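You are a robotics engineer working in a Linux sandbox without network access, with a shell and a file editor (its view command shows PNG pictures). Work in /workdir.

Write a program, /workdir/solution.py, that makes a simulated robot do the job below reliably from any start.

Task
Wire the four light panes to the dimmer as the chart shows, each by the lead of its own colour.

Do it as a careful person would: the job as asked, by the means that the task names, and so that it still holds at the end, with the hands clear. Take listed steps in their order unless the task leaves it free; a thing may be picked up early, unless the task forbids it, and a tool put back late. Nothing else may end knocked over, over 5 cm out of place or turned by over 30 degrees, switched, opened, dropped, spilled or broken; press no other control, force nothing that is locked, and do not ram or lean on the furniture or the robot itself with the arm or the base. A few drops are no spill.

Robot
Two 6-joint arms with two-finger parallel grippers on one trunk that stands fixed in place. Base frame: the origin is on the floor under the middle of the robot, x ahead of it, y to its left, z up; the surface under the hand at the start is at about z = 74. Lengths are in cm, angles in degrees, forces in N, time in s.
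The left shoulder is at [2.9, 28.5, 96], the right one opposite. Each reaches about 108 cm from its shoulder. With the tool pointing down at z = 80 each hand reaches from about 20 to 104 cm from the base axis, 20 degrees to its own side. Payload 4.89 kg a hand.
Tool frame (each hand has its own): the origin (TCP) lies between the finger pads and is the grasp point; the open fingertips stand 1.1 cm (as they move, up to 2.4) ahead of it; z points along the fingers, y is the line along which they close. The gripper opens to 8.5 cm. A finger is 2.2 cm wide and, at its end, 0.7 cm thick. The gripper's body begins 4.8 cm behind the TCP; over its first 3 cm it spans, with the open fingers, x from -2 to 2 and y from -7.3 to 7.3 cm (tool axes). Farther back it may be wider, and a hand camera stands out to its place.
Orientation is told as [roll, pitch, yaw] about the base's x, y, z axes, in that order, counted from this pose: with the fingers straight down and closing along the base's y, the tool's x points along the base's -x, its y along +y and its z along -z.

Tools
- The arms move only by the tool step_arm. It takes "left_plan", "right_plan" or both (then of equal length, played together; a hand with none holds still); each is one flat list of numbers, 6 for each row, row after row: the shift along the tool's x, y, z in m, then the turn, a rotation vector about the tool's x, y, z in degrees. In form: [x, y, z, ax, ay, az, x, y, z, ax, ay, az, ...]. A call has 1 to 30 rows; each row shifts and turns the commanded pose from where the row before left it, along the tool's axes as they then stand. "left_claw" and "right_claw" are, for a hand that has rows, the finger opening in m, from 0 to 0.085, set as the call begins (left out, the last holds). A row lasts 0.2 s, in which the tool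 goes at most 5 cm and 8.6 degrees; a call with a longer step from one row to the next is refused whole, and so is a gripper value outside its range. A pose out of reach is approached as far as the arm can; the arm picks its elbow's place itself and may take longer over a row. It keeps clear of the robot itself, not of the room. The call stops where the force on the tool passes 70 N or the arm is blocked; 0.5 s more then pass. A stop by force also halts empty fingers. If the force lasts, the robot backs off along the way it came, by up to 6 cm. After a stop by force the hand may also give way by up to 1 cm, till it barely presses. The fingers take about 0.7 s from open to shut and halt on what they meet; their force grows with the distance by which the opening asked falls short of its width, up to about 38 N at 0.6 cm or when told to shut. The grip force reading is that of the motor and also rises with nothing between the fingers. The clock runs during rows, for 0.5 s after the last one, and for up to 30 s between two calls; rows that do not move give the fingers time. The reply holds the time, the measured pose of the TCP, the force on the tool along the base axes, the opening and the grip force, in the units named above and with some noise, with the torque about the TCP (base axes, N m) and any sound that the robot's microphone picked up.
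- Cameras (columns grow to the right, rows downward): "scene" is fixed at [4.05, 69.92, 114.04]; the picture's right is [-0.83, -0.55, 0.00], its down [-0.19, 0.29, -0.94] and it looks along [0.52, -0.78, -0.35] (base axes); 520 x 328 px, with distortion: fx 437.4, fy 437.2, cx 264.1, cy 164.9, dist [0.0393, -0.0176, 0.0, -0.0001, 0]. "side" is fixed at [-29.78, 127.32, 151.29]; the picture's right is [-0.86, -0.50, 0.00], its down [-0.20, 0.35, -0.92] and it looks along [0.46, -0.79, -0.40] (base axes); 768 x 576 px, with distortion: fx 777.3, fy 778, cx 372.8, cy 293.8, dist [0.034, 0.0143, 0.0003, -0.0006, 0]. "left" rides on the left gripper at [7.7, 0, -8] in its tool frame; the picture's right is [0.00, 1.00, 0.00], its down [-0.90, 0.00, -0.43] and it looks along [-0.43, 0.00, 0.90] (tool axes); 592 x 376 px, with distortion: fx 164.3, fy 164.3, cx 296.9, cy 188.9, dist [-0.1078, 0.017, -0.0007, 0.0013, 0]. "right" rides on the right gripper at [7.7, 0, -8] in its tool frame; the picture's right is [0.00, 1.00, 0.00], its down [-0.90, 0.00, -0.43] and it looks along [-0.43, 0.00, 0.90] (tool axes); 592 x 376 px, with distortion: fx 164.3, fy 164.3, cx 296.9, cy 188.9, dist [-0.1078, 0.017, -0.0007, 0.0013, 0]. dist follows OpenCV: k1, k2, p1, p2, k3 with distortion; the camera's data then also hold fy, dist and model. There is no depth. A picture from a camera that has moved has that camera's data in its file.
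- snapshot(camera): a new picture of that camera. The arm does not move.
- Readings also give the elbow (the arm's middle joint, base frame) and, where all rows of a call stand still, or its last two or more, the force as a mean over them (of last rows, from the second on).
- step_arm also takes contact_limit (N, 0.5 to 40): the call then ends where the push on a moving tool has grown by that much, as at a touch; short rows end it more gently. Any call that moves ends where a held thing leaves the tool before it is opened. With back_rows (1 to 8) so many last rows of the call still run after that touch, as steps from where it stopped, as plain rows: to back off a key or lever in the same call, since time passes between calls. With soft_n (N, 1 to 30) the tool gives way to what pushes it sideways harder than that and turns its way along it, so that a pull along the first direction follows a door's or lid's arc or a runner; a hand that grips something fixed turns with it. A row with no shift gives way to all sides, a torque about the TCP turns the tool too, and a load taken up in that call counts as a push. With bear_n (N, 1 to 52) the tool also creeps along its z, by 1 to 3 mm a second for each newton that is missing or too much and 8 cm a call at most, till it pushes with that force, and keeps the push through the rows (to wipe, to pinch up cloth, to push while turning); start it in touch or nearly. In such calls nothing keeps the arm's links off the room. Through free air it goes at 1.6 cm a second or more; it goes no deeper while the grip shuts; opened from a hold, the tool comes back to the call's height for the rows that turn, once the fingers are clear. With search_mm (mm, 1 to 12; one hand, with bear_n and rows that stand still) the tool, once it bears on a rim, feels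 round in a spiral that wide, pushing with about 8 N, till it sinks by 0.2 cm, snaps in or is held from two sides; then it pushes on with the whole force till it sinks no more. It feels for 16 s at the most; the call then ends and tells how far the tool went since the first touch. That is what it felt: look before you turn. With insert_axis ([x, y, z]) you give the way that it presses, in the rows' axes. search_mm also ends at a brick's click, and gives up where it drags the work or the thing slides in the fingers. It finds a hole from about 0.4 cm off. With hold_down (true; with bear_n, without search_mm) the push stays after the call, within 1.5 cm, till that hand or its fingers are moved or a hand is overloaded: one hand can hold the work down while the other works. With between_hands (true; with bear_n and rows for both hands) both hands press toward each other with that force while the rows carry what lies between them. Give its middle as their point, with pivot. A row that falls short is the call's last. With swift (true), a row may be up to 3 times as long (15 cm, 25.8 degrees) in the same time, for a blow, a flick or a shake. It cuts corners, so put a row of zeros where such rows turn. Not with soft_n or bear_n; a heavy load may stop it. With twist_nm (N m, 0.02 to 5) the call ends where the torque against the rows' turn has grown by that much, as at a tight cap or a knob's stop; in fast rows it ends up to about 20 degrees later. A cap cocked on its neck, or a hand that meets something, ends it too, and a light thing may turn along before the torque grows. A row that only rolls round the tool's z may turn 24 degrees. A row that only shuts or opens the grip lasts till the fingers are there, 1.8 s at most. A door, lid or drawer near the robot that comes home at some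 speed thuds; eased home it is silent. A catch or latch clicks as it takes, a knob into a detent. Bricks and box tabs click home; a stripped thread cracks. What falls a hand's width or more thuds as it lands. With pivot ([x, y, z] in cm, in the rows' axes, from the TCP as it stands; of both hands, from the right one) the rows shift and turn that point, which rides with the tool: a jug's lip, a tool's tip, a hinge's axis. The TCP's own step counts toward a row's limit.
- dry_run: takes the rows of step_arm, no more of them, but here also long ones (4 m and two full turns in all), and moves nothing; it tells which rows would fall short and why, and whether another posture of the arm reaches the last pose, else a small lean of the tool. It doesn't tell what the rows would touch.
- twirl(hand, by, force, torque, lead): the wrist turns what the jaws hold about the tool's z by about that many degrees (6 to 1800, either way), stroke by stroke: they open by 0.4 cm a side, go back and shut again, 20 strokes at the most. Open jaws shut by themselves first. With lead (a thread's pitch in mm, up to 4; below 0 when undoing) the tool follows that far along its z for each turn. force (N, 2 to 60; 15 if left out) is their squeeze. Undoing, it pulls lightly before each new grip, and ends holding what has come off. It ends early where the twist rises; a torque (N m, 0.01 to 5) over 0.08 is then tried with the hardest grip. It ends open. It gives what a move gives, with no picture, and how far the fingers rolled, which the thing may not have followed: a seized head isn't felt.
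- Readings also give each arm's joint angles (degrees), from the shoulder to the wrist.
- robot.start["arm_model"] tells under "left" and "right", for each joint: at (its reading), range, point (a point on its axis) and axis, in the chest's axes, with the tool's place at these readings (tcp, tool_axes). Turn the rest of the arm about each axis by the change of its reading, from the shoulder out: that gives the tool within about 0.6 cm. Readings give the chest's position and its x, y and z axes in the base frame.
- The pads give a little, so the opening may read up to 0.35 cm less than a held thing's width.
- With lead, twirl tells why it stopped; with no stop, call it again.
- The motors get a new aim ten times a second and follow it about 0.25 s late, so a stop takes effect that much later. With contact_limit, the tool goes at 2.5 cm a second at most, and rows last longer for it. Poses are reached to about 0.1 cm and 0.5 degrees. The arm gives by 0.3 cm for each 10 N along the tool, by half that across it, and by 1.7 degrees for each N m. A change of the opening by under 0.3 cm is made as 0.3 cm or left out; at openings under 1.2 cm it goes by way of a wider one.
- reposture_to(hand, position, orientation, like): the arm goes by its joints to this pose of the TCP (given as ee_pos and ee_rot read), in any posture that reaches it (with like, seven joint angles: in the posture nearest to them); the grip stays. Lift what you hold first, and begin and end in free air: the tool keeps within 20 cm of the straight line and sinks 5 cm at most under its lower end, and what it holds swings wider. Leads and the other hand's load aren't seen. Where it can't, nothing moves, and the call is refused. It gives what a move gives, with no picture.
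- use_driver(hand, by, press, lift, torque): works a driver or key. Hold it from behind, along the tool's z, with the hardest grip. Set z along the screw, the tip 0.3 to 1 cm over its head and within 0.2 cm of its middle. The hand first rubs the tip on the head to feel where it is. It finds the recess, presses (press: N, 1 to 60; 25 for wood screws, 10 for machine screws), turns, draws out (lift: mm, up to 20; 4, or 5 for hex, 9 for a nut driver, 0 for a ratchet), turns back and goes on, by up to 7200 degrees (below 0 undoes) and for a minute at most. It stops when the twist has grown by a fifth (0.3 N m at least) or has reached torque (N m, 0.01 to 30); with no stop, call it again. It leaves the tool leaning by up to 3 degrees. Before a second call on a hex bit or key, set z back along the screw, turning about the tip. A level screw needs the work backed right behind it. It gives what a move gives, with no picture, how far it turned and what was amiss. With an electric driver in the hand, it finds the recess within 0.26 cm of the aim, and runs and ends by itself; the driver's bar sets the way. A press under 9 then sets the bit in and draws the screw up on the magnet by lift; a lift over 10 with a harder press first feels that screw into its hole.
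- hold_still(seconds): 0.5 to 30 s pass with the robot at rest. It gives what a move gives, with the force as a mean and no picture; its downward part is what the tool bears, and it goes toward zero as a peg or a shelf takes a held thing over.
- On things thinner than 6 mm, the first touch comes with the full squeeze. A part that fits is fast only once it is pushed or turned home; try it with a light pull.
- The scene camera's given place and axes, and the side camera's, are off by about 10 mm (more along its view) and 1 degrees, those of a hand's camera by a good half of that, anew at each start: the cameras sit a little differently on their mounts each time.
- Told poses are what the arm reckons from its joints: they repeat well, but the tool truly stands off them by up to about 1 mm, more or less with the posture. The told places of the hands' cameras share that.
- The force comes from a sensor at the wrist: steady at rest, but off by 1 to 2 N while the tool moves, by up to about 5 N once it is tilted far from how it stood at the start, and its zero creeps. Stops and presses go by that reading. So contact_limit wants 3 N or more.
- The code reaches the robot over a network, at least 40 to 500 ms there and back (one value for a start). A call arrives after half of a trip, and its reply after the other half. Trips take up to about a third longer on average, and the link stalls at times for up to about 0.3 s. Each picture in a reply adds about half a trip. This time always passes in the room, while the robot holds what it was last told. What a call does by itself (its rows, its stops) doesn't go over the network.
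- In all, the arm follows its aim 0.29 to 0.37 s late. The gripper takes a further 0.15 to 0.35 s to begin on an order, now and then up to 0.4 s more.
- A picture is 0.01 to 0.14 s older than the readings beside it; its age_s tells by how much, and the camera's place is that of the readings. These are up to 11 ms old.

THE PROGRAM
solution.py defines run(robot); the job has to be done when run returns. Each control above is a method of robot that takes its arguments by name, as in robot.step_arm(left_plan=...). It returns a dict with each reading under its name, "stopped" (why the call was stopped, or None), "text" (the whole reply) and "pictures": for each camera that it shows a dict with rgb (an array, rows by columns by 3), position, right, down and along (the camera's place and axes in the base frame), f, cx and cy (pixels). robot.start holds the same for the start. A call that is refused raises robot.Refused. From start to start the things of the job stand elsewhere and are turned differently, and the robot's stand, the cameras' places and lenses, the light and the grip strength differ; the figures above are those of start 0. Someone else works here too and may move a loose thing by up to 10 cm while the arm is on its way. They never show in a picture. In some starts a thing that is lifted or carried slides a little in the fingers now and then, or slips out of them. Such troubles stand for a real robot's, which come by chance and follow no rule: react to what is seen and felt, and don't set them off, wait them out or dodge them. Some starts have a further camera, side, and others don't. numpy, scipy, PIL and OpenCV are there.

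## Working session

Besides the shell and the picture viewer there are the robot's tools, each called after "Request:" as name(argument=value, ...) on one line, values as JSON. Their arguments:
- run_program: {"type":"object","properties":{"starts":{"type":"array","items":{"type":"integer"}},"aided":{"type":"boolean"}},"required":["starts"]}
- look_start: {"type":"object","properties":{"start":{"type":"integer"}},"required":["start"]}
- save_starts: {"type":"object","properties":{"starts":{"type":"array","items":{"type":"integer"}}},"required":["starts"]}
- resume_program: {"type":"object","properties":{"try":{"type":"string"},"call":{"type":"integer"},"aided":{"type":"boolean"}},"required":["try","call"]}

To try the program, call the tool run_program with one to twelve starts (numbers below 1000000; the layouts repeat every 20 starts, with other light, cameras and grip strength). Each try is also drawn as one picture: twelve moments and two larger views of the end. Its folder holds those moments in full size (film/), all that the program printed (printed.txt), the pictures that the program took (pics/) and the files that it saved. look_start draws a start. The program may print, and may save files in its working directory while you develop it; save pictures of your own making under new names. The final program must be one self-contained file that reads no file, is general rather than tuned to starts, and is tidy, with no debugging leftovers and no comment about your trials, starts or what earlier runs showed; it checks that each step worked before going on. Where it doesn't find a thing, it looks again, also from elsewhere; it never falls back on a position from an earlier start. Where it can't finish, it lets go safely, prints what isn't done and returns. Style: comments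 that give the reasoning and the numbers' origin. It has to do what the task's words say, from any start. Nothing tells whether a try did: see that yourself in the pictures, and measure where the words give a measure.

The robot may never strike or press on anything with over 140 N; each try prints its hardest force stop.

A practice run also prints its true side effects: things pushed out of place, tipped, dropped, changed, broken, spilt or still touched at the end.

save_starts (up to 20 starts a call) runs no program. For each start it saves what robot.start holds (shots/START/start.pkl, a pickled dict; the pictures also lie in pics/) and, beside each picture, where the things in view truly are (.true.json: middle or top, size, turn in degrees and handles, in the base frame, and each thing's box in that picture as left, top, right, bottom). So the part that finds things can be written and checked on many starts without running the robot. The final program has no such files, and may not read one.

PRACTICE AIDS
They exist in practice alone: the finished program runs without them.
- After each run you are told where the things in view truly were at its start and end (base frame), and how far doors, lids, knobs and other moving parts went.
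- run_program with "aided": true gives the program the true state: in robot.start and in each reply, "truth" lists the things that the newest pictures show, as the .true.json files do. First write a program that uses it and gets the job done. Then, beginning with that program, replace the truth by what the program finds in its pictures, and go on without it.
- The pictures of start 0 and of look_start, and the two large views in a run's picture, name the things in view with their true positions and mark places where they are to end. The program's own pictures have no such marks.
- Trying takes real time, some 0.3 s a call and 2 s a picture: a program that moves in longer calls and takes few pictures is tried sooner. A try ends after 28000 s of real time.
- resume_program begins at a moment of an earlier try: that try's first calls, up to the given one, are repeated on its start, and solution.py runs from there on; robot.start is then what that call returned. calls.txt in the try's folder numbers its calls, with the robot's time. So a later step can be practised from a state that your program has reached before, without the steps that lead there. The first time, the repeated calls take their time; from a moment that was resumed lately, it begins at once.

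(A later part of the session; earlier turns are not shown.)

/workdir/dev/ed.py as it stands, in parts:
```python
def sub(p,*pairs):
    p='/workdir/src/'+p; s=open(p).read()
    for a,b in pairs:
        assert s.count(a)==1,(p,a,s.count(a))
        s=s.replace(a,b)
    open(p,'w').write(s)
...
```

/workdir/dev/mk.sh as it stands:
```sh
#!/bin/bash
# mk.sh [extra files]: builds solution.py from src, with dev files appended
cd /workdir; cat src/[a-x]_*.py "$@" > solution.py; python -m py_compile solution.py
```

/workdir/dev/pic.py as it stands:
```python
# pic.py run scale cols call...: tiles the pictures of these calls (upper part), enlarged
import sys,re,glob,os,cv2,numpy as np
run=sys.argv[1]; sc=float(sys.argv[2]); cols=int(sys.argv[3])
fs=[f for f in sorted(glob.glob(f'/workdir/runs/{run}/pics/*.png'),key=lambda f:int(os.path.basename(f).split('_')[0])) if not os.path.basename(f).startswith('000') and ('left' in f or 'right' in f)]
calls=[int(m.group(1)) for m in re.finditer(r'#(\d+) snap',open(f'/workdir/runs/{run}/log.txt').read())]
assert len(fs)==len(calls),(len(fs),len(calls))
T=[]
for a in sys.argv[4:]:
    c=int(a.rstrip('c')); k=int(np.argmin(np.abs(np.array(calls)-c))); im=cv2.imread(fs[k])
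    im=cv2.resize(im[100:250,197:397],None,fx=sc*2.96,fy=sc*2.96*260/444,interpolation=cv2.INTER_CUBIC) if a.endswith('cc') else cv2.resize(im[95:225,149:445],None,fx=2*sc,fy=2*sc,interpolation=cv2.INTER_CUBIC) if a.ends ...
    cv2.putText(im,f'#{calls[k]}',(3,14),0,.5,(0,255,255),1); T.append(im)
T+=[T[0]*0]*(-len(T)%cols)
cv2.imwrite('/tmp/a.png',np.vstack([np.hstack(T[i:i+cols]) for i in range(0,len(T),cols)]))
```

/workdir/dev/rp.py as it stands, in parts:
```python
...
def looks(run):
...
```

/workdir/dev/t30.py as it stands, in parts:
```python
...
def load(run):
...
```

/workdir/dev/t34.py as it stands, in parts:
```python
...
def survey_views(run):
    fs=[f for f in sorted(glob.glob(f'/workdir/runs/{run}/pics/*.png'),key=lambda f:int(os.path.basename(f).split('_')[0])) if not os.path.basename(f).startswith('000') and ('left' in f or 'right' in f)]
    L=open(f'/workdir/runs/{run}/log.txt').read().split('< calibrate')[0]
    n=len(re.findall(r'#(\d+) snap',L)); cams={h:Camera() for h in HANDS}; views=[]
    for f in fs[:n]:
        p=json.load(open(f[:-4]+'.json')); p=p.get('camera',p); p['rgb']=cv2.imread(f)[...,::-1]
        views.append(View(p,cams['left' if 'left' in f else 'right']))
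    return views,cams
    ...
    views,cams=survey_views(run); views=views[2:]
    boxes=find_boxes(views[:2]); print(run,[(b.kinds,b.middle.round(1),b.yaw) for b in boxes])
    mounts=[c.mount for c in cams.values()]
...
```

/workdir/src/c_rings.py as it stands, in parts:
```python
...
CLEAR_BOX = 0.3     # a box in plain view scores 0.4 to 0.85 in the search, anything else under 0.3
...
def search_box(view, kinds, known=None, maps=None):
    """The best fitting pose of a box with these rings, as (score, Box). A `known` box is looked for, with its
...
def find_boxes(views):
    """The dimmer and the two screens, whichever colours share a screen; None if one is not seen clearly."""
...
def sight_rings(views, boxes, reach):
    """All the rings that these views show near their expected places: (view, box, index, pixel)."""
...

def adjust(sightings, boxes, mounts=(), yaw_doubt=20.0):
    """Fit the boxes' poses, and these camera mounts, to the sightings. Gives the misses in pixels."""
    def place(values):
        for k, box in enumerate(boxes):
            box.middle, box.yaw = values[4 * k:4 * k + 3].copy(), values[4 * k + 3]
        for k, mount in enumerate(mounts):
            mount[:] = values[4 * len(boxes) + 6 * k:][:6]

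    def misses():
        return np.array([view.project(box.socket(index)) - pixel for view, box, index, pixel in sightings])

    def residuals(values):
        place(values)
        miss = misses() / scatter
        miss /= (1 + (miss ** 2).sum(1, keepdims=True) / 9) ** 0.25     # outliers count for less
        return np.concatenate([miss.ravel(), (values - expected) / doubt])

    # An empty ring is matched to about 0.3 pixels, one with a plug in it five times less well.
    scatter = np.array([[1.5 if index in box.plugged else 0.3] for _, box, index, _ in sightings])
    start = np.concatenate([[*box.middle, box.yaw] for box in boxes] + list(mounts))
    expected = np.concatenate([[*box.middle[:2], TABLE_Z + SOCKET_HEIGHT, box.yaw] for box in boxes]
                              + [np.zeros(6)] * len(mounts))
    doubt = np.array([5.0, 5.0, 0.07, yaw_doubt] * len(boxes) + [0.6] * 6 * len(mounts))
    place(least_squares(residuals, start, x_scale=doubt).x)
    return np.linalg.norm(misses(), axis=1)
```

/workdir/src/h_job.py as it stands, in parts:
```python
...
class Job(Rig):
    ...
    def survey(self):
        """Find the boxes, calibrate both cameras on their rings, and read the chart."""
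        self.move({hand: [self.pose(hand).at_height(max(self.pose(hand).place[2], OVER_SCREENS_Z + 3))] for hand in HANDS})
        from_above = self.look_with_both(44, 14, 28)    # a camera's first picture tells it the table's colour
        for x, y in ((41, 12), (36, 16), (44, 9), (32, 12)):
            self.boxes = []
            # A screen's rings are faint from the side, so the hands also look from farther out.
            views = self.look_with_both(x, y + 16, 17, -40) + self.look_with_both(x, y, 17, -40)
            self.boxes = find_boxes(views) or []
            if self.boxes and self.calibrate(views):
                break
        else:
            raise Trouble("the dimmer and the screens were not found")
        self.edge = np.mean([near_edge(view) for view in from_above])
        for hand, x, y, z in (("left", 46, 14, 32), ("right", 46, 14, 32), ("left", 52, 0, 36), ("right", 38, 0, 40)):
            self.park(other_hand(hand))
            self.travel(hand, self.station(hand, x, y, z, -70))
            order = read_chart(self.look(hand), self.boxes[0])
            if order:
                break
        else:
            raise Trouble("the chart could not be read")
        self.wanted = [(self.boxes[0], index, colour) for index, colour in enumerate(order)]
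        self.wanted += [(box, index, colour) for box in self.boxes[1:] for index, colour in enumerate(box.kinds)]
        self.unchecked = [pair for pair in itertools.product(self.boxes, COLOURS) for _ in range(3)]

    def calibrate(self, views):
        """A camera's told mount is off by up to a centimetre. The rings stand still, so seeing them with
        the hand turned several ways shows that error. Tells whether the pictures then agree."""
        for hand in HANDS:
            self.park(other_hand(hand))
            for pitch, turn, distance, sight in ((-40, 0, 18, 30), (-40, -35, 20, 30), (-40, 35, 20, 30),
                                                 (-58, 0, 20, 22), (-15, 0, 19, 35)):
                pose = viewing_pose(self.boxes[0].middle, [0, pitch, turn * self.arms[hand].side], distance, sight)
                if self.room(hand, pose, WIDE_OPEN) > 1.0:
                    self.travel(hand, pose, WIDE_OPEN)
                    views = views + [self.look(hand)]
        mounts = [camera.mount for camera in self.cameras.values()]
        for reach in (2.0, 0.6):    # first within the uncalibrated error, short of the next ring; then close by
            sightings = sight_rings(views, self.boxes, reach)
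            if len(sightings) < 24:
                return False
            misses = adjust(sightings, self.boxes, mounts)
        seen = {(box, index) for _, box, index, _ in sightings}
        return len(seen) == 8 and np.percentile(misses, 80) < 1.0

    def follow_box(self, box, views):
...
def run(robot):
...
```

Request:
resume_program(try="048_start240", call=414)

```text
start 240: the program ran to its end; ended at 1383 s after 227 calls; force stops 0; side effects: none; picture: runs/049_start240/film.png
truly, at the start (base frame, cm): green lead middle [50.3, -19.3, 74.3]; green plug middle [45.2, -5.6, 74.5], turned -157.0 degrees; green plug middle [50.0, -4.9, 74.5], turned -173.0 degrees; amber lead middle [41.4, 29.2, 74.2]; amber plug middle [34.2, 16.6, 74.5], turned -8.0 degrees; amber plug middle [38.7, 14.9, 74.5], turned -16.0 degrees; red lead middle [43.6, 16.9, 74.2]; red plug middle [41.2, 2.5, 74.5], turned 38.0 degrees; red plug middle [45.4, 4.8, 74.5], turned 40.0 degrees; blue lead middle [44.3, -23.5, 74.3]; blue plug middle [35.6, -11.8, 74.5], turned 27.0 degrees; blue plug middle [40.0, -9.7, 74.5], turned 25.0 degrees; red and blue screen middle [64.3, -23.9, 83.9], turned -85.0 degrees; green and amber screen middle [65.6, 23.7, 83.9], turned -90.0 degrees; dimmer middle [64.1, -0.5, 77.3], turned -91.0 degrees; brass thumb nut middle [60.0, 43.0, 74.7], turned 90.0 degrees
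truly, at the end (base frame, cm): green lead middle [47.5, 14.3, 75.6]; green plug middle [59.9, 28.7, 78.2], turned 86.0 degrees; green plug middle [58.5, 1.9, 78.2], turned 111.0 degrees; amber lead middle [46.4, 6.3, 75.9]; amber plug middle [58.4, -7.3, 78.2], turned -92.0 degrees; amber plug middle [59.9, 18.5, 78.2], turned -95.0 degrees; red lead middle [46.4, -5.0, 75.7]; red plug middle [58.6, -19.1, 78.2], turned -100.0 degrees; red plug middle [58.5, 6.5, 78.2], turned 85.0 degrees; blue lead middle [50.7, -20.3, 76.3]; blue plug middle [59.1, -29.3, 78.2], turned -87.0 degrees; blue plug middle [58.4, -2.7, 78.2], turned 90.0 degrees
All four panes are wired as the chart shows.
calls 227 real 383
```

```bash
cd /workdir && grep -n "haul_in\|choose\|TROUBLE" runs/049_start240/log.txt | cut -c1-150 | head; dev/mk.sh dev/dbg.py
```

```text
16:< choose Grasp(right amber [37.74,15.91] h-118 s0.96 to=('green', 1) [37.86,16.13,76.47] [0,0,-118] o2.2) 
80:< choose Grasp(right amber [34.24,16.72] h-108 s0.97 to=('white', 3) [34.32,16.96,76.47] [0,0,-108] o2.2) 
140:< choose Grasp(right blue [39.72,-2.92] h77 s0.96 to=None [38.28,-9.20,76.47] [0,0,77] o2.2 CORD) 
141:> haul_in (red)
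142:< haul_in False 
143:> haul_in (amber)
144:< haul_in False 
145:> haul_in (green)
146:< haul_in False 
147:> haul_in (blue)
```

Request:
run_program(starts=[251,252,253,255,256,257,258,259,260,266,274,286])

```text
start 251: the program ran to its end; ended at 966 s after 493 calls; force stops 0; side effects: none; picture: runs/050_start251/film.png
truly, at the start (base frame, cm): green lead middle [45.2, -20.3, 74.2]; green plug middle [39.6, -6.9, 74.6], turned -115.0 degrees; green plug middle [44.3, -5.7, 74.5], turned 27.0 degrees; amber lead middle [38.1, 22.2, 74.3]; amber plug middle [32.1, 8.6, 74.5], turned 163.0 degrees; amber plug middle [36.6, 8.1, 74.5], turned -10.0 degrees; red lead middle [41.7, 24.8, 74.4]; red plug middle [42.9, 10.6, 74.5], turned 4.0 degrees; red plug middle [48.2, 11.6, 74.5], turned 15.0 degrees; blue lead middle [39.6, -13.1, 74.3]; blue plug middle [29.4, -2.7, 74.5], turned -147.0 degrees; blue plug middle [33.2, 0.0, 74.5], turned -147.0 degrees; green and amber screen middle [59.4, 18.4, 83.9], turned -93.0 degrees; red and blue screen middle [55.6, -30.8, 83.9], turned -112.0 degrees; brass thumb nut middle [60.5, 35.0, 74.7], turned 90.0 degrees; dimmer middle [59.7, -5.1, 77.3], turned -89.0 degrees
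truly, at the end (base frame, cm): green lead middle [49.5, 5.1, 76.9]; green plug middle [54.1, 23.8, 78.2], turned -92.0 degrees; green plug middle [53.9, -2.9, 78.2], turned 86.0 degrees; amber lead middle [42.1, 0.6, 75.7]; amber plug middle [54.2, -12.1, 78.2], turned -90.0 degrees; amber plug middle [53.5, 13.6, 78.2], turned 88.0 degrees; red lead middle [44.6, -4.4, 75.9]; red plug middle [52.3, -23.9, 78.2], turned 70.0 degrees; red plug middle [53.8, 1.7, 78.2], turned -89.0 degrees; blue lead middle [46.6, -15.7, 76.3]; blue plug middle [54.1, -7.5, 78.2], turned -89.0 degrees; blue plug middle [48.5, -33.4, 78.2], turned -106.0 degrees; red and blue screen middle [55.6, -30.7, 83.9], turned -112.0 degrees
#323 take: the fingers shut to 0.0 cm, which is not the plug's width
All four panes are wired as the chart shows.
calls 493 real 1069

start 252: the program ran to its end; ended at 1010 s after 504 calls; force stops 0; side effects: none; picture: runs/050_start252/film.png
truly, at the start (base frame, cm): green lead middle [48.4, -16.2, 74.2]; green plug middle [43.3, -3.5, 74.5], turned -164.0 degrees; green plug middle [47.6, -1.4, 74.5], turned 27.0 degrees; amber lead middle [32.8, 23.1, 74.2]; amber plug middle [27.7, 9.5, 74.5], turned 2.0 degrees; amber plug middle [32.4, 8.6, 74.5], turned -6.0 degrees; red lead middle [43.3, 29.5, 74.2]; red plug middle [43.7, 14.9, 74.5], turned 25.0 degrees; red plug middle [48.4, 15.8, 74.5], turned 17.0 degrees; blue lead middle [37.0, -18.2, 74.2]; blue plug middle [31.9, -4.6, 74.5], turned 163.0 degrees; blue plug middle [36.6, -3.7, 74.5], turned 15.0 degrees; red and blue screen middle [56.7, -24.3, 83.9], turned -101.0 degrees; green and amber screen middle [59.4, 23.9, 83.9], turned -82.0 degrees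; wiring chart middle [78.6, -5.9, 91.3], turned -80.0 degrees; brass thumb nut middle [60.5, 40.0, 74.7], turned 90.0 degrees
truly, at the end (base frame, cm): green lead middle [42.4, 15.3, 75.6]; green plug middle [52.5, 3.2, 78.2], turned -91.0 degrees; green plug middle [53.1, 28.1, 78.2], turned 98.0 degrees; amber lead middle [40.0, 6.7, 75.9]; amber plug middle [51.6, -6.0, 78.2], turned -95.0 degrees; amber plug middle [54.4, 18.0, 78.2], turned 107.0 degrees; red lead middle [40.1, -5.6, 75.6]; red plug middle [52.2, -18.2, 78.2], turned 159.0 degrees; red plug middle [53.0, 7.7, 78.2], turned 85.0 degrees; blue lead middle [40.7, -13.6, 76.0]; blue plug middle [52.0, -1.4, 78.2], turned 78.0 degrees; blue plug middle [50.3, -28.2, 78.2], turned -99.0 degrees
All four panes are wired as the chart shows.
calls 504 real 966

start 253: the program ran to its end; ended at 865 s after 442 calls; force stops 0; side effects: none; picture: runs/050_start253/film.png
truly, at the start (base frame, cm): green lead middle [43.0, -29.7, 74.2]; green plug middle [39.0, -15.7, 74.5], turned 152.0 degrees; green plug middle [43.8, -15.1, 74.5], turned 11.0 degrees; amber lead middle [38.8, 23.7, 74.2]; amber plug middle [37.8, 9.2, 74.5], turned 19.0 degrees; amber plug middle [42.6, 9.6, 74.5], turned 10.0 degrees; red lead middle [49.3, 20.0, 74.2]; red plug middle [46.5, 5.7, 74.5], turned 12.0 degrees; red plug middle [51.3, 5.6, 74.5], turned 4.0 degrees; blue lead middle [30.6, -21.2, 74.2]; blue plug middle [29.0, -6.7, 74.5], turned 148.0 degrees; blue plug middle [33.8, -7.0, 74.5], turned 1.0 degrees; green and amber screen middle [59.2, 13.8, 83.9], turned -87.0 degrees; red and blue screen middle [59.3, -33.1, 83.9], turned -94.0 degrees; dimmer middle [59.6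, -9.8, 77.3], turned -93.0 degrees; brass thumb nut middle [60.5, 30.0, 74.7], turned 90.0 degrees
truly, at the end (base frame, cm): green lead middle [41.0, 3.8, 75.8]; green plug middle [53.1, 18.6, 78.2], turned -81.0 degrees; green plug middle [54.1, -7.2, 78.2], turned -86.0 degrees; amber lead middle [41.5, -1.8, 76.0]; amber plug middle [53.7, -16.4, 78.2], turned -92.0 degrees; amber plug middle [53.8, 8.4, 78.2], turned -100.0 degrees; red lead middle [42.0, -17.6, 75.6]; red plug middle [53.9, -27.6, 78.2], turned 127.0 degrees; red plug middle [54.2, -2.6, 78.2], turned 89.0 degrees; blue lead middle [41.4, -23.6, 75.8]; blue plug middle [53.9, -11.8, 78.2], turned 86.0 degrees; blue plug middle [53.2, -37.8, 78.2], turned 86.0 degrees; grooved post middle [58.2, 48.0, 81.5], turned 0.0 degrees
All four panes are wired as the chart shows.
calls 442 real 902

start 255: the program ran to its end; ended at 1097 s after 540 calls; force stops 0; side effects: none; picture: runs/050_start255/film.png
truly, at the start (base frame, cm): green lead middle [42.7, -30.8, 74.2]; green plug middle [43.6, -16.3, 74.5], turned 132.0 degrees; green plug middle [48.2, -17.3, 74.5], turned -9.0 degrees; amber lead middle [40.5, 26.5, 74.3]; amber plug middle [31.6, 13.9, 74.5], turned -28.0 degrees; amber plug middle [34.9, 14.3, 74.5], turned 151.0 degrees; red lead middle [44.2, 20.1, 74.3]; red plug middle [41.2, 4.2, 74.5], turned 172.0 degrees; red plug middle [45.9, 7.8, 74.5], turned 168.0 degrees; blue lead middle [30.5, -27.3, 74.2]; blue plug middle [30.8, -12.8, 74.5], turned 140.0 degrees; blue plug middle [35.5, -13.7, 74.5], turned -7.0 degrees; green and amber screen middle [55.3, 24.9, 83.9], turned -79.0 degrees; red and blue screen middle [57.3, -23.1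, 83.9], turned -91.0 degrees; brass thumb nut middle [60.5, 40.0, 74.7], turned 90.0 degrees; lantern roof middle [72.5, 44.5, 75.6], turned -90.0 degrees
truly, at the end (base frame, cm): green lead middle [42.0, 9.0, 76.3]; green plug middle [48.7, 28.8, 78.2], turned 92.0 degrees; green plug middle [52.9, 2.6, 78.2], turned -89.0 degrees; amber lead middle [43.2, 4.7, 76.2]; amber plug middle [52.8, -6.6, 78.2], turned -93.0 degrees; amber plug middle [50.8, 18.8, 78.2], turned 101.0 degrees; red lead middle [41.4, -3.0, 75.9]; red plug middle [51.8, -17.9, 78.2], turned -92.0 degrees; red plug middle [52.9, 7.2, 78.2], turned 91.0 degrees; blue lead middle [39.5, -14.7, 75.8]; blue plug middle [52.9, -2.0, 78.2], turned 82.0 degrees; blue plug middle [51.4, -28.1, 78.2], turned -80.0 degrees
#144 carry: a cord holds the hand back
All four panes are wired as the chart shows.
calls 540 real 1133

start 256: the program ran to its end; ended at 1127 s after 498 calls; force stops 0; side effects: none; picture: runs/050_start256/film.png
truly, at the start (base frame, cm): green lead middle [51.4, -23.3, 74.2]; green plug middle [45.7, -10.9, 74.5], turned -168.0 degrees; green plug middle [49.8, -8.5, 74.5], turned 32.0 degrees; amber lead middle [47.0, 32.6, 74.2]; amber plug middle [47.7, 18.1, 74.5], turned 25.0 degrees; amber plug middle [52.4, 19.1, 74.5], turned 17.0 degrees; red lead middle [55.6, 13.5, 74.2]; red plug middle [49.1, 0.5, 74.5], turned 128.0 degrees; red plug middle [53.7, -0.9, 74.5], turned -8.0 degrees; blue lead middle [34.8, -21.6, 74.2]; blue plug middle [33.4, -7.1, 74.5], turned 147.0 degrees; blue plug middle [38.1, -7.4, 74.5], turned 0.0 degrees; green and amber screen middle [65.0, 23.8, 83.9], turned -86.0 degrees; red and blue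 screen middle [60.7, -22.1, 83.9], turned -80.0 degrees; wiring chart middle [79.8, 1.2, 91.3], turned -87.0 degrees; brass thumb nut middle [65.5, 40.0, 74.7], turned 90.0 degrees
truly, at the end (base frame, cm): green lead middle [46.0, 16.6, 75.6]; green plug middle [59.0, 28.4, 78.2], turned 87.0 degrees; green plug middle [57.6, 3.1, 78.2], turned 88.0 degrees; amber lead middle [46.0, 6.3, 75.6]; amber plug middle [57.9, -6.1, 78.2], turned -99.0 degrees; amber plug middle [59.7, 18.3, 78.2], turned -145.0 degrees; red lead middle [47.7, -5.1, 76.5]; red plug middle [57.4, 7.7, 78.2], turned -88.0 degrees; red plug middle [54.2, -18.0, 78.2], turned -81.0 degrees; blue lead middle [44.3, -15.2, 76.1]; blue plug middle [57.7, -1.5, 78.2], turned 87.0 degrees; blue plug middle [55.9, -28.1, 78.2], turned -75.0 degrees
All four panes are wired as the chart shows.
calls 498 real 1050

start 257: the program ran to its end; ended at 929 s after 474 calls; force stops 0; side effects: none; picture: runs/050_start257/film.png
truly, at the start (base frame, cm): green lead middle [48.8, -26.0, 74.2]; green plug middle [44.7, -12.0, 74.5], turned 152.0 degrees; green plug middle [49.4, -11.4, 74.5], turned 11.0 degrees; amber lead middle [33.9, 33.2, 74.2]; amber plug middle [33.5, 18.6, 74.5], turned 24.0 degrees; amber plug middle [37.9, 19.3, 74.5], turned 8.0 degrees; red lead middle [41.3, 27.0, 74.2]; red plug middle [39.2, 12.6, 74.5], turned 6.0 degrees; red plug middle [43.9, 12.7, 74.5], turned 13.0 degrees; blue lead middle [32.0, -14.6, 74.2]; blue plug middle [32.7, 0.0, 74.5], turned 139.0 degrees; blue plug middle [37.4, -1.1, 74.5], turned -9.0 degrees; red and blue screen middle [59.7, -23.8, 83.9], turned -89.0 degrees; green and amber screen middle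 [59.2, 25.2, 83.9], turned -82.0 degrees; wiring chart middle [77.0, -7.1, 91.3], turned -91.0 degrees; lantern roof middle [72.5, 44.5, 75.6], turned -90.0 degrees
truly, at the end (base frame, cm): green lead middle [40.7, 15.8, 75.8]; green plug middle [52.8, 29.5, 78.2], turned -72.0 degrees; green plug middle [54.1, 3.0, 78.2], turned -91.0 degrees; amber lead middle [40.6, 7.7, 75.8]; amber plug middle [52.4, -6.1, 78.2], turned -100.0 degrees; amber plug middle [54.3, 19.4, 78.2], turned 106.0 degrees; red lead middle [42.8, -7.7, 75.8]; red plug middle [53.9, -18.8, 78.2], turned 152.0 degrees; red plug middle [55.0, 7.4, 78.2], turned 80.0 degrees; blue lead middle [42.0, -14.2, 75.8]; blue plug middle [53.3, -1.6, 78.2], turned -94.0 degrees; blue plug middle [54.0, -28.9, 78.2], turned 65.0 degrees
All four panes are wired as the chart shows.
calls 474 real 944

start 258: the program ran to its end; ended at 860 s after 447 calls; force stops 0; side effects: none; picture: runs/050_start258/film.png
truly, at the start (base frame, cm): green lead middle [39.7, -15.9, 74.5]; green plug middle [39.1, -1.6, 74.5], turned 4.0 degrees; green plug middle [43.8, -2.3, 74.5], turned -7.0 degrees; amber lead middle [31.6, 25.4, 74.3]; amber plug middle [26.6, 11.8, 74.5], turned -3.0 degrees; amber plug middle [31.3, 10.8, 74.5], turned -8.0 degrees; red lead middle [35.1, 22.7, 74.3]; red plug middle [38.3, 8.5, 74.5], turned 19.0 degrees; red plug middle [42.6, 10.3, 74.5], turned 23.0 degrees; blue lead middle [39.6, -24.8, 74.2]; blue plug middle [31.9, -12.5, 74.5], turned 54.0 degrees; blue plug middle [36.3, -10.7, 74.5], turned 26.0 degrees; red and blue screen middle [56.6, -23.8, 83.9], turned -99.0 degrees; green and amber screen middle [58.7, 24.3, 83.9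], turned -103.0 degrees; dimmer middle [59.4, 0.1, 77.3], turned -100.0 degrees; brass thumb nut middle [60.5, 40.0, 74.7], turned 90.0 degrees
truly, at the end (base frame, cm): green lead middle [41.7, 17.6, 75.9]; green plug middle [54.2, 30.5, 78.2], turned 58.0 degrees; green plug middle [54.2, 3.4, 78.2], turned -98.0 degrees; amber lead middle [39.9, 8.7, 75.8]; amber plug middle [52.7, -5.7, 78.2], turned -103.0 degrees; amber plug middle [52.0, 20.6, 78.2], turned -102.0 degrees; red lead middle [40.9, -2.8, 75.7]; red plug middle [51.7, -17.9, 78.2], turned -104.0 degrees; red plug middle [54.9, 7.9, 78.2], turned 84.0 degrees; blue lead middle [39.5, -13.6, 77.1]; blue plug middle [53.3, -1.2, 78.2], turned -104.0 degrees; blue plug middle [50.2, -28.0, 78.2], turned 72.0 degrees
All four panes are wired as the chart shows.
calls 447 real 851

start 259: the program ran to its end; ended at 1748 s after 819 calls; force stops 0; side effects: none; picture: runs/050_start259/film.png
truly, at the start (base frame, cm): green lead middle [37.5, -31.9, 74.2]; green plug middle [38.9, -17.4, 74.5], turned 130.0 degrees; green plug middle [43.5, -18.6, 74.5], turned -11.0 degrees; amber lead middle [49.6, 2.8, 74.2]; amber plug middle [38.9, -7.0, 74.5], turned -34.0 degrees; amber plug middle [42.6, -9.9, 74.5], turned 141.0 degrees; red lead middle [52.7, 25.1, 74.2]; red plug middle [43.7, 13.6, 74.5], turned -23.0 degrees; red plug middle [47.9, 11.3, 74.5], turned 149.0 degrees; blue lead middle [30.0, -21.1, 74.2]; blue plug middle [28.4, -6.6, 74.5], turned 148.0 degrees; blue plug middle [33.2, -6.9, 74.5], turned 0.0 degrees; red and blue screen middle [59.2, -28.3, 83.9], turned -90.0 degrees; green and amber screen middle [59.0, 18.4, 84.0], turned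 -91.0 degrees; dimmer middle [58.8, -5.1, 77.4], turned -84.0 degrees; brass thumb nut middle [60.5, 35.0, 74.7], turned 90.0 degrees
truly, at the end (base frame, cm): green lead middle [41.0, 11.0, 75.7]; green plug middle [51.6, 26.1, 78.2], turned 38.0 degrees; green plug middle [52.9, -3.3, 78.2], turned 89.0 degrees; amber lead middle [45.3, 5.3, 76.4]; amber plug middle [53.8, -12.4, 78.2], turned -85.0 degrees; amber plug middle [47.5, 16.8, 78.2], turned -114.0 degrees; red lead middle [41.5, -7.8, 75.7]; red plug middle [53.5, -23.3, 78.2], turned 92.0 degrees; red plug middle [52.5, 1.3, 78.2], turned 111.0 degrees; blue lead middle [40.7, -21.1, 75.6]; blue plug middle [53.4, -7.9, 78.2], turned 65.0 degrees; blue plug middle [53.4, -33.5, 78.2], turned 86.0 degrees
#76 lift_screen: the screen's frame is not where it was expected
#99 lift_screen: the screen's frame is not where it was expected
#123 lift_screen: the screen's frame is not where it was expected
#144 take: something is in the way of the fingers
#321 carry: a cord holds the hand back
#515 take: the fingers did not get down to the plug
#552 carry: a cord holds the hand back
#614 carry: a cord holds the hand back
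All four panes are wired as the chart shows.
calls 819 real 1677

start 260: the program ran to its end; ended at 1173 s after 438 calls; force stops 0; side effects: none; picture: runs/050_start260/film.png
truly, at the start (base frame, cm): green lead middle [50.3, -19.3, 74.3]; green plug middle [45.2, -5.6, 74.5], turned -157.0 degrees; green plug middle [50.0, -4.9, 74.5], turned -173.0 degrees; amber lead middle [41.4, 29.2, 74.2]; amber plug middle [34.2, 16.6, 74.5], turned -8.0 degrees; amber plug middle [38.7, 14.9, 74.5], turned -16.0 degrees; red lead middle [43.6, 16.9, 74.2]; red plug middle [41.2, 2.5, 74.5], turned 38.0 degrees; red plug middle [45.4, 4.8, 74.5], turned 40.0 degrees; blue lead middle [44.3, -23.5, 74.3]; blue plug middle [35.6, -11.8, 74.5], turned 27.0 degrees; blue plug middle [40.0, -9.7, 74.5], turned 25.0 degrees; red and blue screen middle [64.3, -23.9, 83.9], turned -85.0 degrees; green and amber screen middle [65.6, 23.7, 83.9], turned -90.0 degrees; brass thumb nut middle [60.0, 43.0, 74.7], turned 90.0 degrees; brass thumb nut middle [65.5, 40.0, 74.7], turned 90.0 degrees
truly, at the end (base frame, cm): green lead middle [40.7, -19.8, 74.6]; green plug middle [37.0, -10.0, 74.8], turned -140.0 degrees; green plug middle [43.7, -3.3, 74.6], turned -28.0 degrees; amber lead middle [41.5, 29.2, 74.2]; amber plug middle [34.2, 16.6, 74.6], turned 7.0 degrees; amber plug middle [38.7, 15.0, 74.5], turned -15.0 degrees; red lead middle [43.6, 16.9, 74.2]; red plug middle [41.2, 2.5, 74.5], turned 38.0 degrees; red plug middle [45.3, 4.7, 74.6], turned 58.0 degrees; blue lead middle [41.8, -25.2, 74.4]; blue plug middle [35.6, -11.9, 74.6], turned 26.0 degrees; blue plug middle [33.5, -14.1, 74.6], turned 24.0 degrees
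#70 take: the fingers did not get down to the plug
#106 take: the fingers shut to 0.0 cm, which is not the plug's width
#139 take: something is in the way of the fingers
#175 take: the fingers shut to 0.0 cm, which is not the plug's width
#208 take: something is in the way of the fingers
#272 hold_box: the box's top is not where it was expected
#298 take: the fingers shut to 0.0 cm, which is not the plug's width
#315 take: the fingers shut to 0.0 cm, which is not the plug's width
#333 take: the fingers shut to 0.0 cm, which is not the plug's width
#350 take: the fingers shut to 0.0 cm, which is not the plug's width
#402 take: the fingers did not get down to the plug
#436 take: the fingers shut to 0.0 cm, which is not the plug's width
Giving up: the fingers shut to 0.0 cm, which is not the plug's width
Not done: the red lead in dimmer socket 1; the green lead in dimmer socket 2; the blue lead in dimmer socket 3; the amber lead in dimmer socket 4; the red lead in its pane's socket; the blue lead in its pane's socket; the green lead in its pane's socket; the amber lead in its pane's socket.
calls 438 real 859

start 266: the program ran to its end; ended at 1273 s after 621 calls; force stops 0; side effects: none; picture: runs/050_start266/film.png
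truly, at the start (base frame, cm): green lead middle [48.5, -19.1, 74.3]; green plug middle [47.3, -5.6, 74.6], turned -109.0 degrees; green plug middle [52.1, -4.2, 74.6], turned -178.0 degrees; amber lead middle [36.8, 27.0, 74.2]; amber plug middle [34.6, 12.6, 74.5], turned 14.0 degrees; amber plug middle [39.4, 12.6, 74.5], turned 5.0 degrees; red lead middle [48.0, 26.5, 74.2]; red plug middle [45.5, 12.1, 74.5], turned 13.0 degrees; red plug middle [50.3, 12.1, 74.5], turned 5.0 degrees; blue lead middle [48.9, -7.6, 74.2]; blue plug middle [38.4, 2.5, 74.5], turned 37.0 degrees; blue plug middle [42.3, 5.4, 74.5], turned 42.0 degrees; red and blue screen middle [61.6, -23.9, 83.9], turned -98.0 degrees; green and amber screen middle [63.4, 24.4, 83.9], turned -103.0 degrees; brass thumb nut middle [65.5, 40.0, 74.7], turned 90.0 degrees; brass thumb nut middle [60.0, 43.0, 74.7], turned 90.0 degrees
truly, at the end (base frame, cm): green lead middle [45.8, 18.4, 75.7]; green plug middle [59.0, 30.7, 78.2], turned -99.0 degrees; green plug middle [56.8, 3.0, 78.2], turned 83.0 degrees; amber lead middle [44.4, 5.1, 76.3]; amber plug middle [56.0, -6.1, 78.2], turned -101.0 degrees; amber plug middle [56.7, 20.7, 78.2], turned 78.0 degrees; red lead middle [44.4, -5.0, 75.7]; red plug middle [56.7, -18.1, 78.2], turned 100.0 degrees; red plug middle [57.2, 7.6, 78.2], turned 87.0 degrees; blue lead middle [48.6, -17.7, 76.8]; blue plug middle [56.4, -1.6, 78.2], turned -94.0 degrees; blue plug middle [55.3, -28.2, 78.2], turned -98.0 degrees
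#389 carry: a cord holds the hand back
#407 take: the fingers did not get down to the plug
#439 take: the fingers did not get down to the plug
#453 take: the fingers did not get down to the plug
#467 take: the fingers did not get down to the plug
#482 take: the fingers did not get down to the plug
#499 take: the fingers shut to 0.0 cm, which is not the plug's width
All four panes are wired as the chart shows.
calls 621 real 1159

start 274: the program ran to its end; ended at 4402 s after 2083 calls; force stops 0; side effects: none; picture: runs/050_start274/film.png
truly, at the start (base frame, cm): green lead middle [50.9, -23.6, 74.2]; green plug middle [42.8, -11.5, 74.5], turned 71.0 degrees; green plug middle [47.2, -9.5, 74.5], turned 27.0 degrees; amber lead middle [38.3, 15.4, 74.2]; amber plug middle [35.7, 1.1, 74.5], turned 12.0 degrees; amber plug middle [40.5, 1.0, 74.5], turned 4.0 degrees; red lead middle [50.5, 15.6, 74.2]; red plug middle [50.1, 1.1, 74.5], turned 27.0 degrees; red plug middle [54.9, 1.7, 74.5], turned 14.0 degrees; blue lead middle [34.0, -28.9, 74.2]; blue plug middle [32.8, -14.4, 74.5], turned 147.0 degrees; blue plug middle [37.6, -14.8, 74.5], turned -1.0 degrees; red and blue screen middle [60.3, -23.2, 84.0], turned -86.0 degrees; green and amber screen middle [65.3, 23.9, 83.9], turned -88.0 degrees; dimmer middle [64.7, 0.0, 77.3], turned -87.0 degrees; wiring chart middle [82.0, -3.5, 91.3], turned -84.0 degrees
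truly, at the end (base frame, cm): green lead middle [50.4, 17.8, 76.5]; green plug middle [58.2, 1.8, 78.1], turned 96.0 degrees; green plug middle [59.6, 28.7, 78.2], turned -86.0 degrees; amber lead middle [49.1, 7.3, 76.4]; amber plug middle [59.5, -7.2, 78.2], turned 94.0 degrees; amber plug middle [59.8, 18.5, 78.2], turned 98.0 degrees; red lead middle [43.8, -5.2, 75.5]; red plug middle [54.4, -18.4, 78.2], turned 98.0 degrees; red plug middle [58.5, 6.5, 78.2], turned 98.0 degrees; blue lead middle [44.5, -15.0, 75.9]; blue plug middle [59.1, -2.6, 78.2], turned 90.0 degrees; blue plug middle [55.0, -28.6, 78.2], turned 78.0 degrees
back
#809 carry: a cord holds the hand back
#828 carry: a cord holds the hand back
#847 carry: a cord holds the hand back
#866 carry: a cord holds the hand back
#885 carry: a cord holds the hand back
#904 carry: a cord holds the hand back
#923 carry: a cord holds the hand back
#942 carry: a cord holds the hand back
#961 carry: a cord holds the hand back
#980 carry: a cord holds the hand back
#999 carry: a cord holds the hand back
#1018 carry: a cord holds the hand back
#1037 carry: a cord holds the hand back
#1056 carry: a cord holds the hand back
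#1075 carry: a cord holds the hand back
#1094 carry: a cord holds the hand back
#1113 carry: a cord holds the hand back
#1132 carry: a cord holds the hand back
#1151 carry: a cord holds the hand back
#1170 carry: a cord holds the hand back
#1189 carry: a cord holds the hand back
#1208 carry: a cord holds the hand back
#1227 carry: a cord holds the hand back
#1246 carry: a cord holds the hand back
#1265 carry: a cord holds the hand back
#1284 carry: a cord holds the hand back
#1303 carry: a cord holds the hand back
#1322 carry: a cord holds the hand back
#1341 carry: a cord holds the hand back
#1360 carry: a cord holds the hand back
#1379 carry: a cord holds the hand back
#1398 carry: a cord holds the hand back
#1417 carry: a cord holds the hand back
#1436 carry: a cord holds the hand back
#1456 carry: a cord holds the hand back
#1475 carry: a cord holds the hand back
#1494 carry: a cord holds the hand back
#1513 carry: a cord holds the hand back
#1533 carry: a cord holds the hand back
#1552 carry: a cord holds the hand back
#1589 carry: a cord holds the hand back
#1608 carry: a cord holds the hand back
#1627 carry: a cord holds the hand back
#1646 carry: a cord holds the hand back
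#1665 carry: a cord holds the hand back
#1684 carry: a cord holds the hand back
#1703 carry: a cord holds the hand back
#1722 carry: a cord holds the hand back
#1741 carry: a cord holds the hand back
#1760 carry: a cord holds the hand back
#1779 carry: a cord holds the hand back
#1798 carry: a cord holds the hand back
#1817 carry: a cord holds the hand back
#1836 carry: a cord holds the hand back
#1855 carry: a cord holds the hand back
#1874 carry: a cord holds the hand back
#1893 carry: a cord holds the hand back
#1912 carry: a cord holds the hand back
#1931 carry: a cord holds the hand back
#1950 carry: a cord holds the hand back
#1970 carry: a cord holds the hand back
All four panes are wired as the chart shows.
calls 2083 real 4293

start 286: the program ran to its end; ended at 1263 s after 624 calls; force stops 0; side effects: none; picture: runs/050_start286/film.png
truly, at the start (base frame, cm): green lead middle [48.5, -19.1, 74.3]; green plug middle [47.3, -5.6, 74.6], turned -109.0 degrees; green plug middle [52.1, -4.1, 74.6], turned -178.0 degrees; amber lead middle [36.8, 27.0, 74.2]; amber plug middle [34.6, 12.6, 74.5], turned 14.0 degrees; amber plug middle [39.4, 12.6, 74.5], turned 5.0 degrees; red lead middle [48.0, 26.5, 74.2]; red plug middle [45.5, 12.2, 74.5], turned 13.0 degrees; red plug middle [50.3, 12.1, 74.5], turned 5.0 degrees; blue lead middle [48.9, -7.5, 74.2]; blue plug middle [38.4, 2.5, 74.5], turned 37.0 degrees; blue plug middle [42.3, 5.4, 74.5], turned 42.0 degrees; red and blue screen middle [61.6, -23.9, 83.9], turned -97.0 degrees; green and amber screen middle [63.4, 24.4, 83.9], turned -103.0 degrees; dimmer middle [62.2, 0.3, 77.3], turned -95.0 degrees; wiring chart middle [83.4, 1.5, 91.3], turned -99.0 degrees
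truly, at the end (base frame, cm): green lead middle [45.8, 18.2, 75.6]; green plug middle [59.1, 30.7, 78.2], turned 71.0 degrees; green plug middle [56.8, 3.1, 78.2], turned 77.0 degrees; amber lead middle [44.6, 5.0, 76.0]; amber plug middle [56.0, -6.1, 78.2], turned -105.0 degrees; amber plug middle [56.7, 20.8, 78.2], turned 79.0 degrees; red lead middle [44.3, -5.2, 75.6]; red plug middle [56.6, -17.9, 78.2], turned -106.0 degrees; red plug middle [57.1, 7.6, 78.2], turned 89.0 degrees; blue lead middle [46.1, -12.6, 77.8]; blue plug middle [55.0, -28.0, 78.2], turned 81.0 degrees; blue plug middle [56.3, -1.5, 78.2], turned -95.0 degrees
#366 carry: a cord holds the hand back
#482 aim: the plug is covered, or not where it was
#498 carry: a cord holds the hand back
#516 take: the fingers shut to 0.0 cm, which is not the plug's width
All four panes are wired as the chart shows.
calls 624 real 1266
```

```bash
cd /workdir && sed -i 's/boxes=find_boxes(views\[:2\])/boxes=find_boxes(views[:4])/' dev/t34.py && python dev/t34.py 050_start260 050_start266 | cut -c1-330; grep -n "follow_box\|calibrate" runs/050_start260/log.txt | head -5; python dev/pic.py 050_start260 1.2 2 8 9 12 13
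```

```text
050_start260 [(('white', 'white', 'white', 'white'), array([58.2,  1.9, 78.3]), 0.0), (('red', 'blue'), array([ 59.2, -25.2,  78.3]), 6.0), (('green', 'amber'), array([59.5, 24.2, 78.3]), 0.0)]
2.0 35 [ 0.23  0.72 35.52] [(('amber', 1), 3), (('blue', 1), 2), (('green', 0), 2), (('red', 0), 2), (('white', 0), 3), (('white', 1), 8), (('white', 2), 8), (('white', 3), 7)] [[0.12, 0.28, -0.98, -0.6, -0.49, 0.29], [-3.88, 0.02, -1.47, -0.03, 0.69, -0.28]]
[(('white', 'white', 'white', 'white'), array([59.3, -0.2, 78.3]), np.float64(-0.7)), (('red', 'blue'), array([ 59.6, -28.5,  78.3]), np.float64(5.1)), (('green', 'amber'), array([61.1, 23.6, 78.2]), np.float64(-0.4))]
0.6 45 [0.09 0.13 0.3 ] [(('amber', 1), 5), (('blue', 1), 4), (('green', 0), 4), (('red', 0), 4), (('white', 0), 6), (('white', 1), 8), (('white', 2), 7), (('white', 3), 7)] [[0.08, 0.32, -1.12, -0.62, -0.25, 0.23], [-3.95, -0.2, -1.48, -0.45, 0.37, -0.11]]
[(('white', 'white', 'white', 'white'), array([59.7, -0.3, 78.2]), np.float64(-0.9)), (('red', 'blue'), array([ 59.6, -28.8,  78.3]), np.float64(4.6)), (('green', 'amber'), array([61. , 23.8, 78.2]), np.float64(-0.2))]
050_start266 [(('white', 'white', 'white', 'white'), array([57. ,  0.2, 78.3]), -6.0), (('red', 'blue'), array([ 56.5, -23.1,  78.3]), -8.0), (('green', 'amber'), array([58.2, 25.6, 78.3]), -12.0)]
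2.0 65 [0.17 0.37 1.44] [(('amber', 1), 8), (('blue', 1), 6), (('green', 0), 2), (('red', 0), 9), (('white', 0), 9), (('white', 1), 10), (('white', 2), 12), (('white', 3), 9)] [[-0.35, 0.07, -0.21, -0.4, 0.74, 0.04], [0.11, 0.08, -0.19, -0.42, 0.22, 0.02]]
[(('white', 'white', 'white', 'white'), array([57.7,  0.8, 78.3]), np.float64(-5.0)), (('red', 'blue'), array([ 57.1, -23.1,  78.3]), np.float64(-7.3)), (('green', 'amber'), array([58.9, 25.6, 78.2]), np.float64(-13.1))]
0.6 67 [0.16 0.36 1.83] [(('amber', 1), 8), (('blue', 1), 6), (('green', 0), 4), (('red', 0), 9), (('white', 0), 9), (('white', 1), 10), (('white', 2), 12), (('white', 3), 9)] [[-0.39, 0.09, -0.18, -0.39, 0.69, 0.03], [0.04, 0.03, -0.18, -0.59, 0.24, -0.02]]
[(('white', 'white', 'white', 'white'), array([57.7,  0.7, 78.3]), np.float64(-4.9)), (('red', 'blue'), array([ 57.2, -23.2,  78.3]), np.float64(-7.3)), (('green', 'amber'), array([58.9, 25.5, 78.2]), np.float64(-13.4))]
14:> calibrate ((V V V V))
37:< calibrate True 
46:< follow_box True Box(white [59.67,-0.28,78.24] -0.9 [])
47:< follow_box True Box(red [59.57,-28.71,78.26] 4.8 [])
48:< follow_box True Box(green [61.02,23.76,78.26] -0.3 [])
```

View /tmp/a.png

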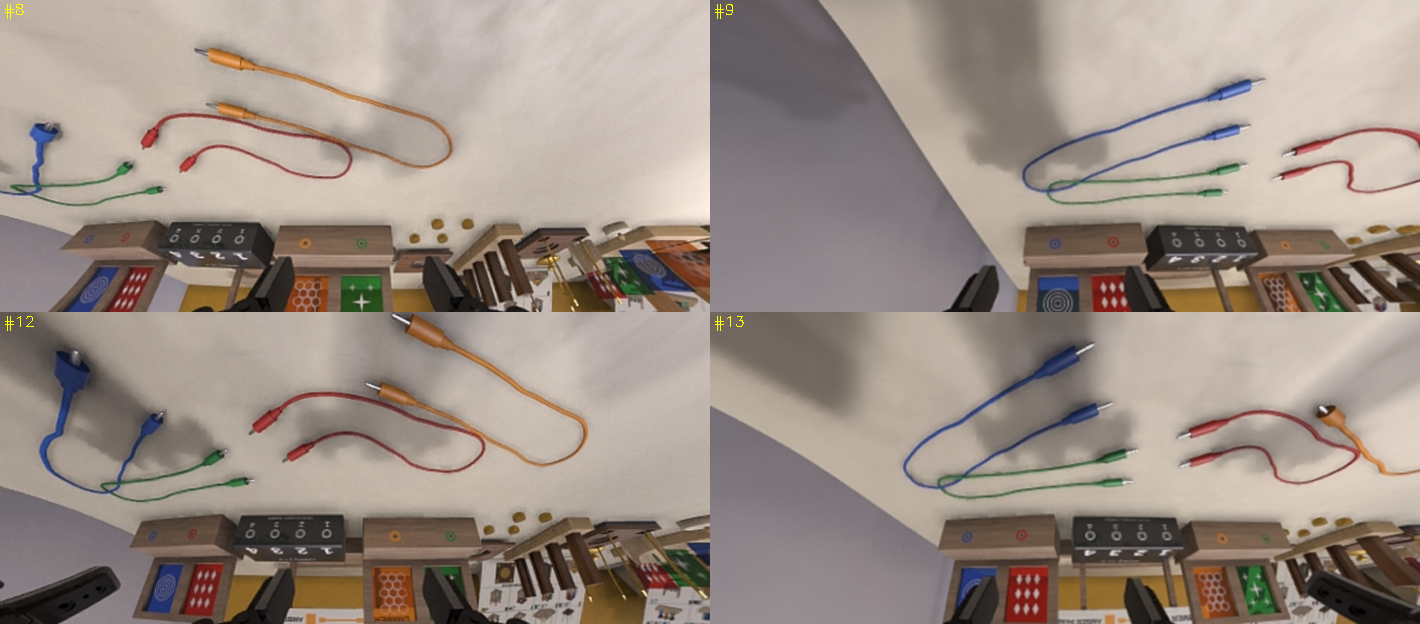

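```bash
cd /workdir && PYTHONPATH=dev python - <<'E'
from ed import *
sub('c_rings.py',('''def adjust(sightings, boxes''','''def search_rings(views, boxes):
    """The same for cameras that are not calibrated yet. Their error could pass one ring off
    as the next, so each picture is first searched for the box as a whole."""
    sightings = []
    for view, box in itertools.product(views, boxes):
        score, found = search_box(view, box.kinds, box)
        if score > CLEAR_BOX:
            sightings += [(view, box, index, pixel) for _, _, index, pixel in sight_rings([view], [found], 1.2)]
    return sightings


def adjust(sightings, boxes'''))
sub('h_job.py',('''        for reach in (2.0, 0.6):    # first within the uncalibrated error, short of the next ring; then close by
            sightings = sight_rings(views, self.boxes, reach)
            if len(sightings) < 24:
                return False
            misses = adjust(sightings, self.boxes, mounts)
        seen = {(box, index) for _, box, index, _ in sightings}
        return len(seen) == 8 and np.percentile(misses, 80) < 1.0
''','''        for find in (search_rings, functools.partial(sight_rings, reach=0.6)):
            sightings = find(views, self.boxes)
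            if len(sightings) < 24:
                return False
            misses = adjust(sightings, self.boxes, mounts)
        seen = {(box, index) for _, box, index, _ in sightings}
        # A mount is off by some 0.6 cm and 0.6 degrees; four times that means that rings have been mixed up.
        return len(seen) == 8 and np.percentile(misses, 80) < 1.0 and np.abs(mounts).max() < 2.4
'''),
("""            self.boxes = []
            # A screen's""","""            self.boxes = []
            for camera in self.cameras.values():
                camera.mount[:] = 0.0
            # A screen's"""))
E
cat > dev/t37.py <<'E'
import sys
exec(open('/workdir/dev/t34.py').read().split("if __name__=='__main__':\n  for run")[0])
import multiprocessing as mp,time
def one(run):
    t=time.process_time()
    views,cams=survey_views(run); views=views[2:]; n=4 if run>='050' else 2
    boxes=find_boxes(views[:n])
    if not boxes: return run[-3:],'no boxes'
    mounts=[c.mount for c in cams.values()]; out=[]
    for find in (search_rings, functools.partial(sight_rings, reach=0.6)):
        s=find(views,boxes); m=adjust(s,boxes,mounts); out+=[len(s),round(m.max(),1)]
    c=collections.Counter((b,i) for _,b,i,_ in s)
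    try: old=pickle.load(open(f'/workdir/runs/{run}/looks.pkl','rb'))[0][0]; d=np.abs(np.array([old[0][2],old[1][2]])-mounts).max().round(2)
    except Exception: d=None
    return run[-3:],*out,len(c),min(c.values()),np.abs(mounts).max().round(1),d,round(time.process_time()-t)
if __name__=='__main__':
    runs=[os.path.basename(r) for g in sys.argv[1:] for r in sorted(glob.glob(f'/workdir/runs/{g}_*'))]
    for k,r in enumerate(mp.Pool(2).map(one,runs)): print(*r,end='\n' if k%3==2 else '  |  ')
E
time python dev/t37.py 042 047 048 050
```

```text
200 30 0.1 47 0.6 8 4 2.0 0.0 9  |  201 32 0.2 60 0.7 8 5 0.9 0.0 9  |  202 25 0.2 55 0.6 8 2 1.5 0.0 9
203 31 0.2 56 1.1 8 5 0.8 0.0 9  |  204 41 0.9 63 1.5 8 6 0.8 0.01 10  |  205 28 0.5 57 1.3 8 1 1.2 0.0 10
206 no boxes  |  207 28 0.5 51 1.0 8 1 1.8 0.0 9  |  208 36 0.4 61 0.4 8 5 0.8 0.0 9
209 33 0.7 54 1.1 8 2 1.3 0.01 9  |  210 33 0.3 59 0.8 8 4 0.8 0.0 9  |  214 30 0.2 57 0.5 8 3 1.2 0.13 9
220 33 0.2 63 0.9 8 5 0.9 0.0 9  |  226 28 0.2 49 0.7 8 2 1.3 0.01 9  |  228 37 0.4 63 1.6 8 5 0.7 0.0 10
231 34 0.3 55 0.6 8 1 0.8 0.0 9  |  232 34 0.3 61 1.0 8 5 0.8 0.01 9  |  233 44 0.4 71 1.5 8 7 0.7 0.01 10
234 34 0.2 57 1.3 8 2 0.6 0.01 10  |  235 24 0.2 51 1.2 8 4 1.6 0.0 9  |  236 30 0.2 56 0.6 8 1 1.1 0.0 9
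237 30 0.3 55 0.9 8 5 1.0 0.0 9  |  238 31 0.5 51 0.7 8 1 1.3 0.01 10  |  239 37 0.3 57 0.7 8 5 0.5 0.0 10
240 28 0.2 54 0.8 8 5 0.9 0.0 10  |  241 30 0.3 64 0.7 8 5 0.8 0.0 10  |  242 32 0.3 50 0.4 8 1 0.6 0.0 10
243 28 0.3 62 1.6 8 5 0.6 0.01 11  |  244 45 0.6 60 1.0 8 4 1.0 0.0 10  |  245 32 0.3 51 0.6 8 1 0.8 0.02 10
246 no boxes  |  247 30 0.4 52 0.7 8 1 0.7 0.0 10  |  248 36 0.3 64 1.9 8 5 0.5 0.0 10
249 30 0.2 54 0.4 8 2 1.0 0.01 10  |  250 19 0.3 58 0.4 8 3 1.0 0.0 9  |  254 27 0.3 56 1.0 8 3 0.7 0.0 10
251 41 0.2 66 0.8 8 4 0.6 0.0 13  |  252 51 0.3 75 1.1 8 6 1.0 0.01 13  |  253 48 0.3 69 0.4 8 6 0.6 0.0 12
255 54 0.5 73 0.7 8 6 0.5 0.0 12  |  256 33 0.3 65 0.4 8 4 0.9 0.0 12  |  257 44 0.2 71 0.8 8 6 1.2 0.02 13
258 38 0.2 61 1.1 8 2 0.8 0.01 13  |  259 39 0.3 70 0.9 8 6 1.0 0.01 13  |  260 36 0.2 63 1.0 8 5 1.4 4.36 13
266 37 0.2 66 1.8 8 3 0.7 0.02 12  |  274 43 0.6 66 0.8 8 4 1.6 0.02 13  |  286 36 0.3 67 0.7 8 2 1.1 0.0 13
real	4m4.882s
user	7m48.781s
sys	0m15.745s
```

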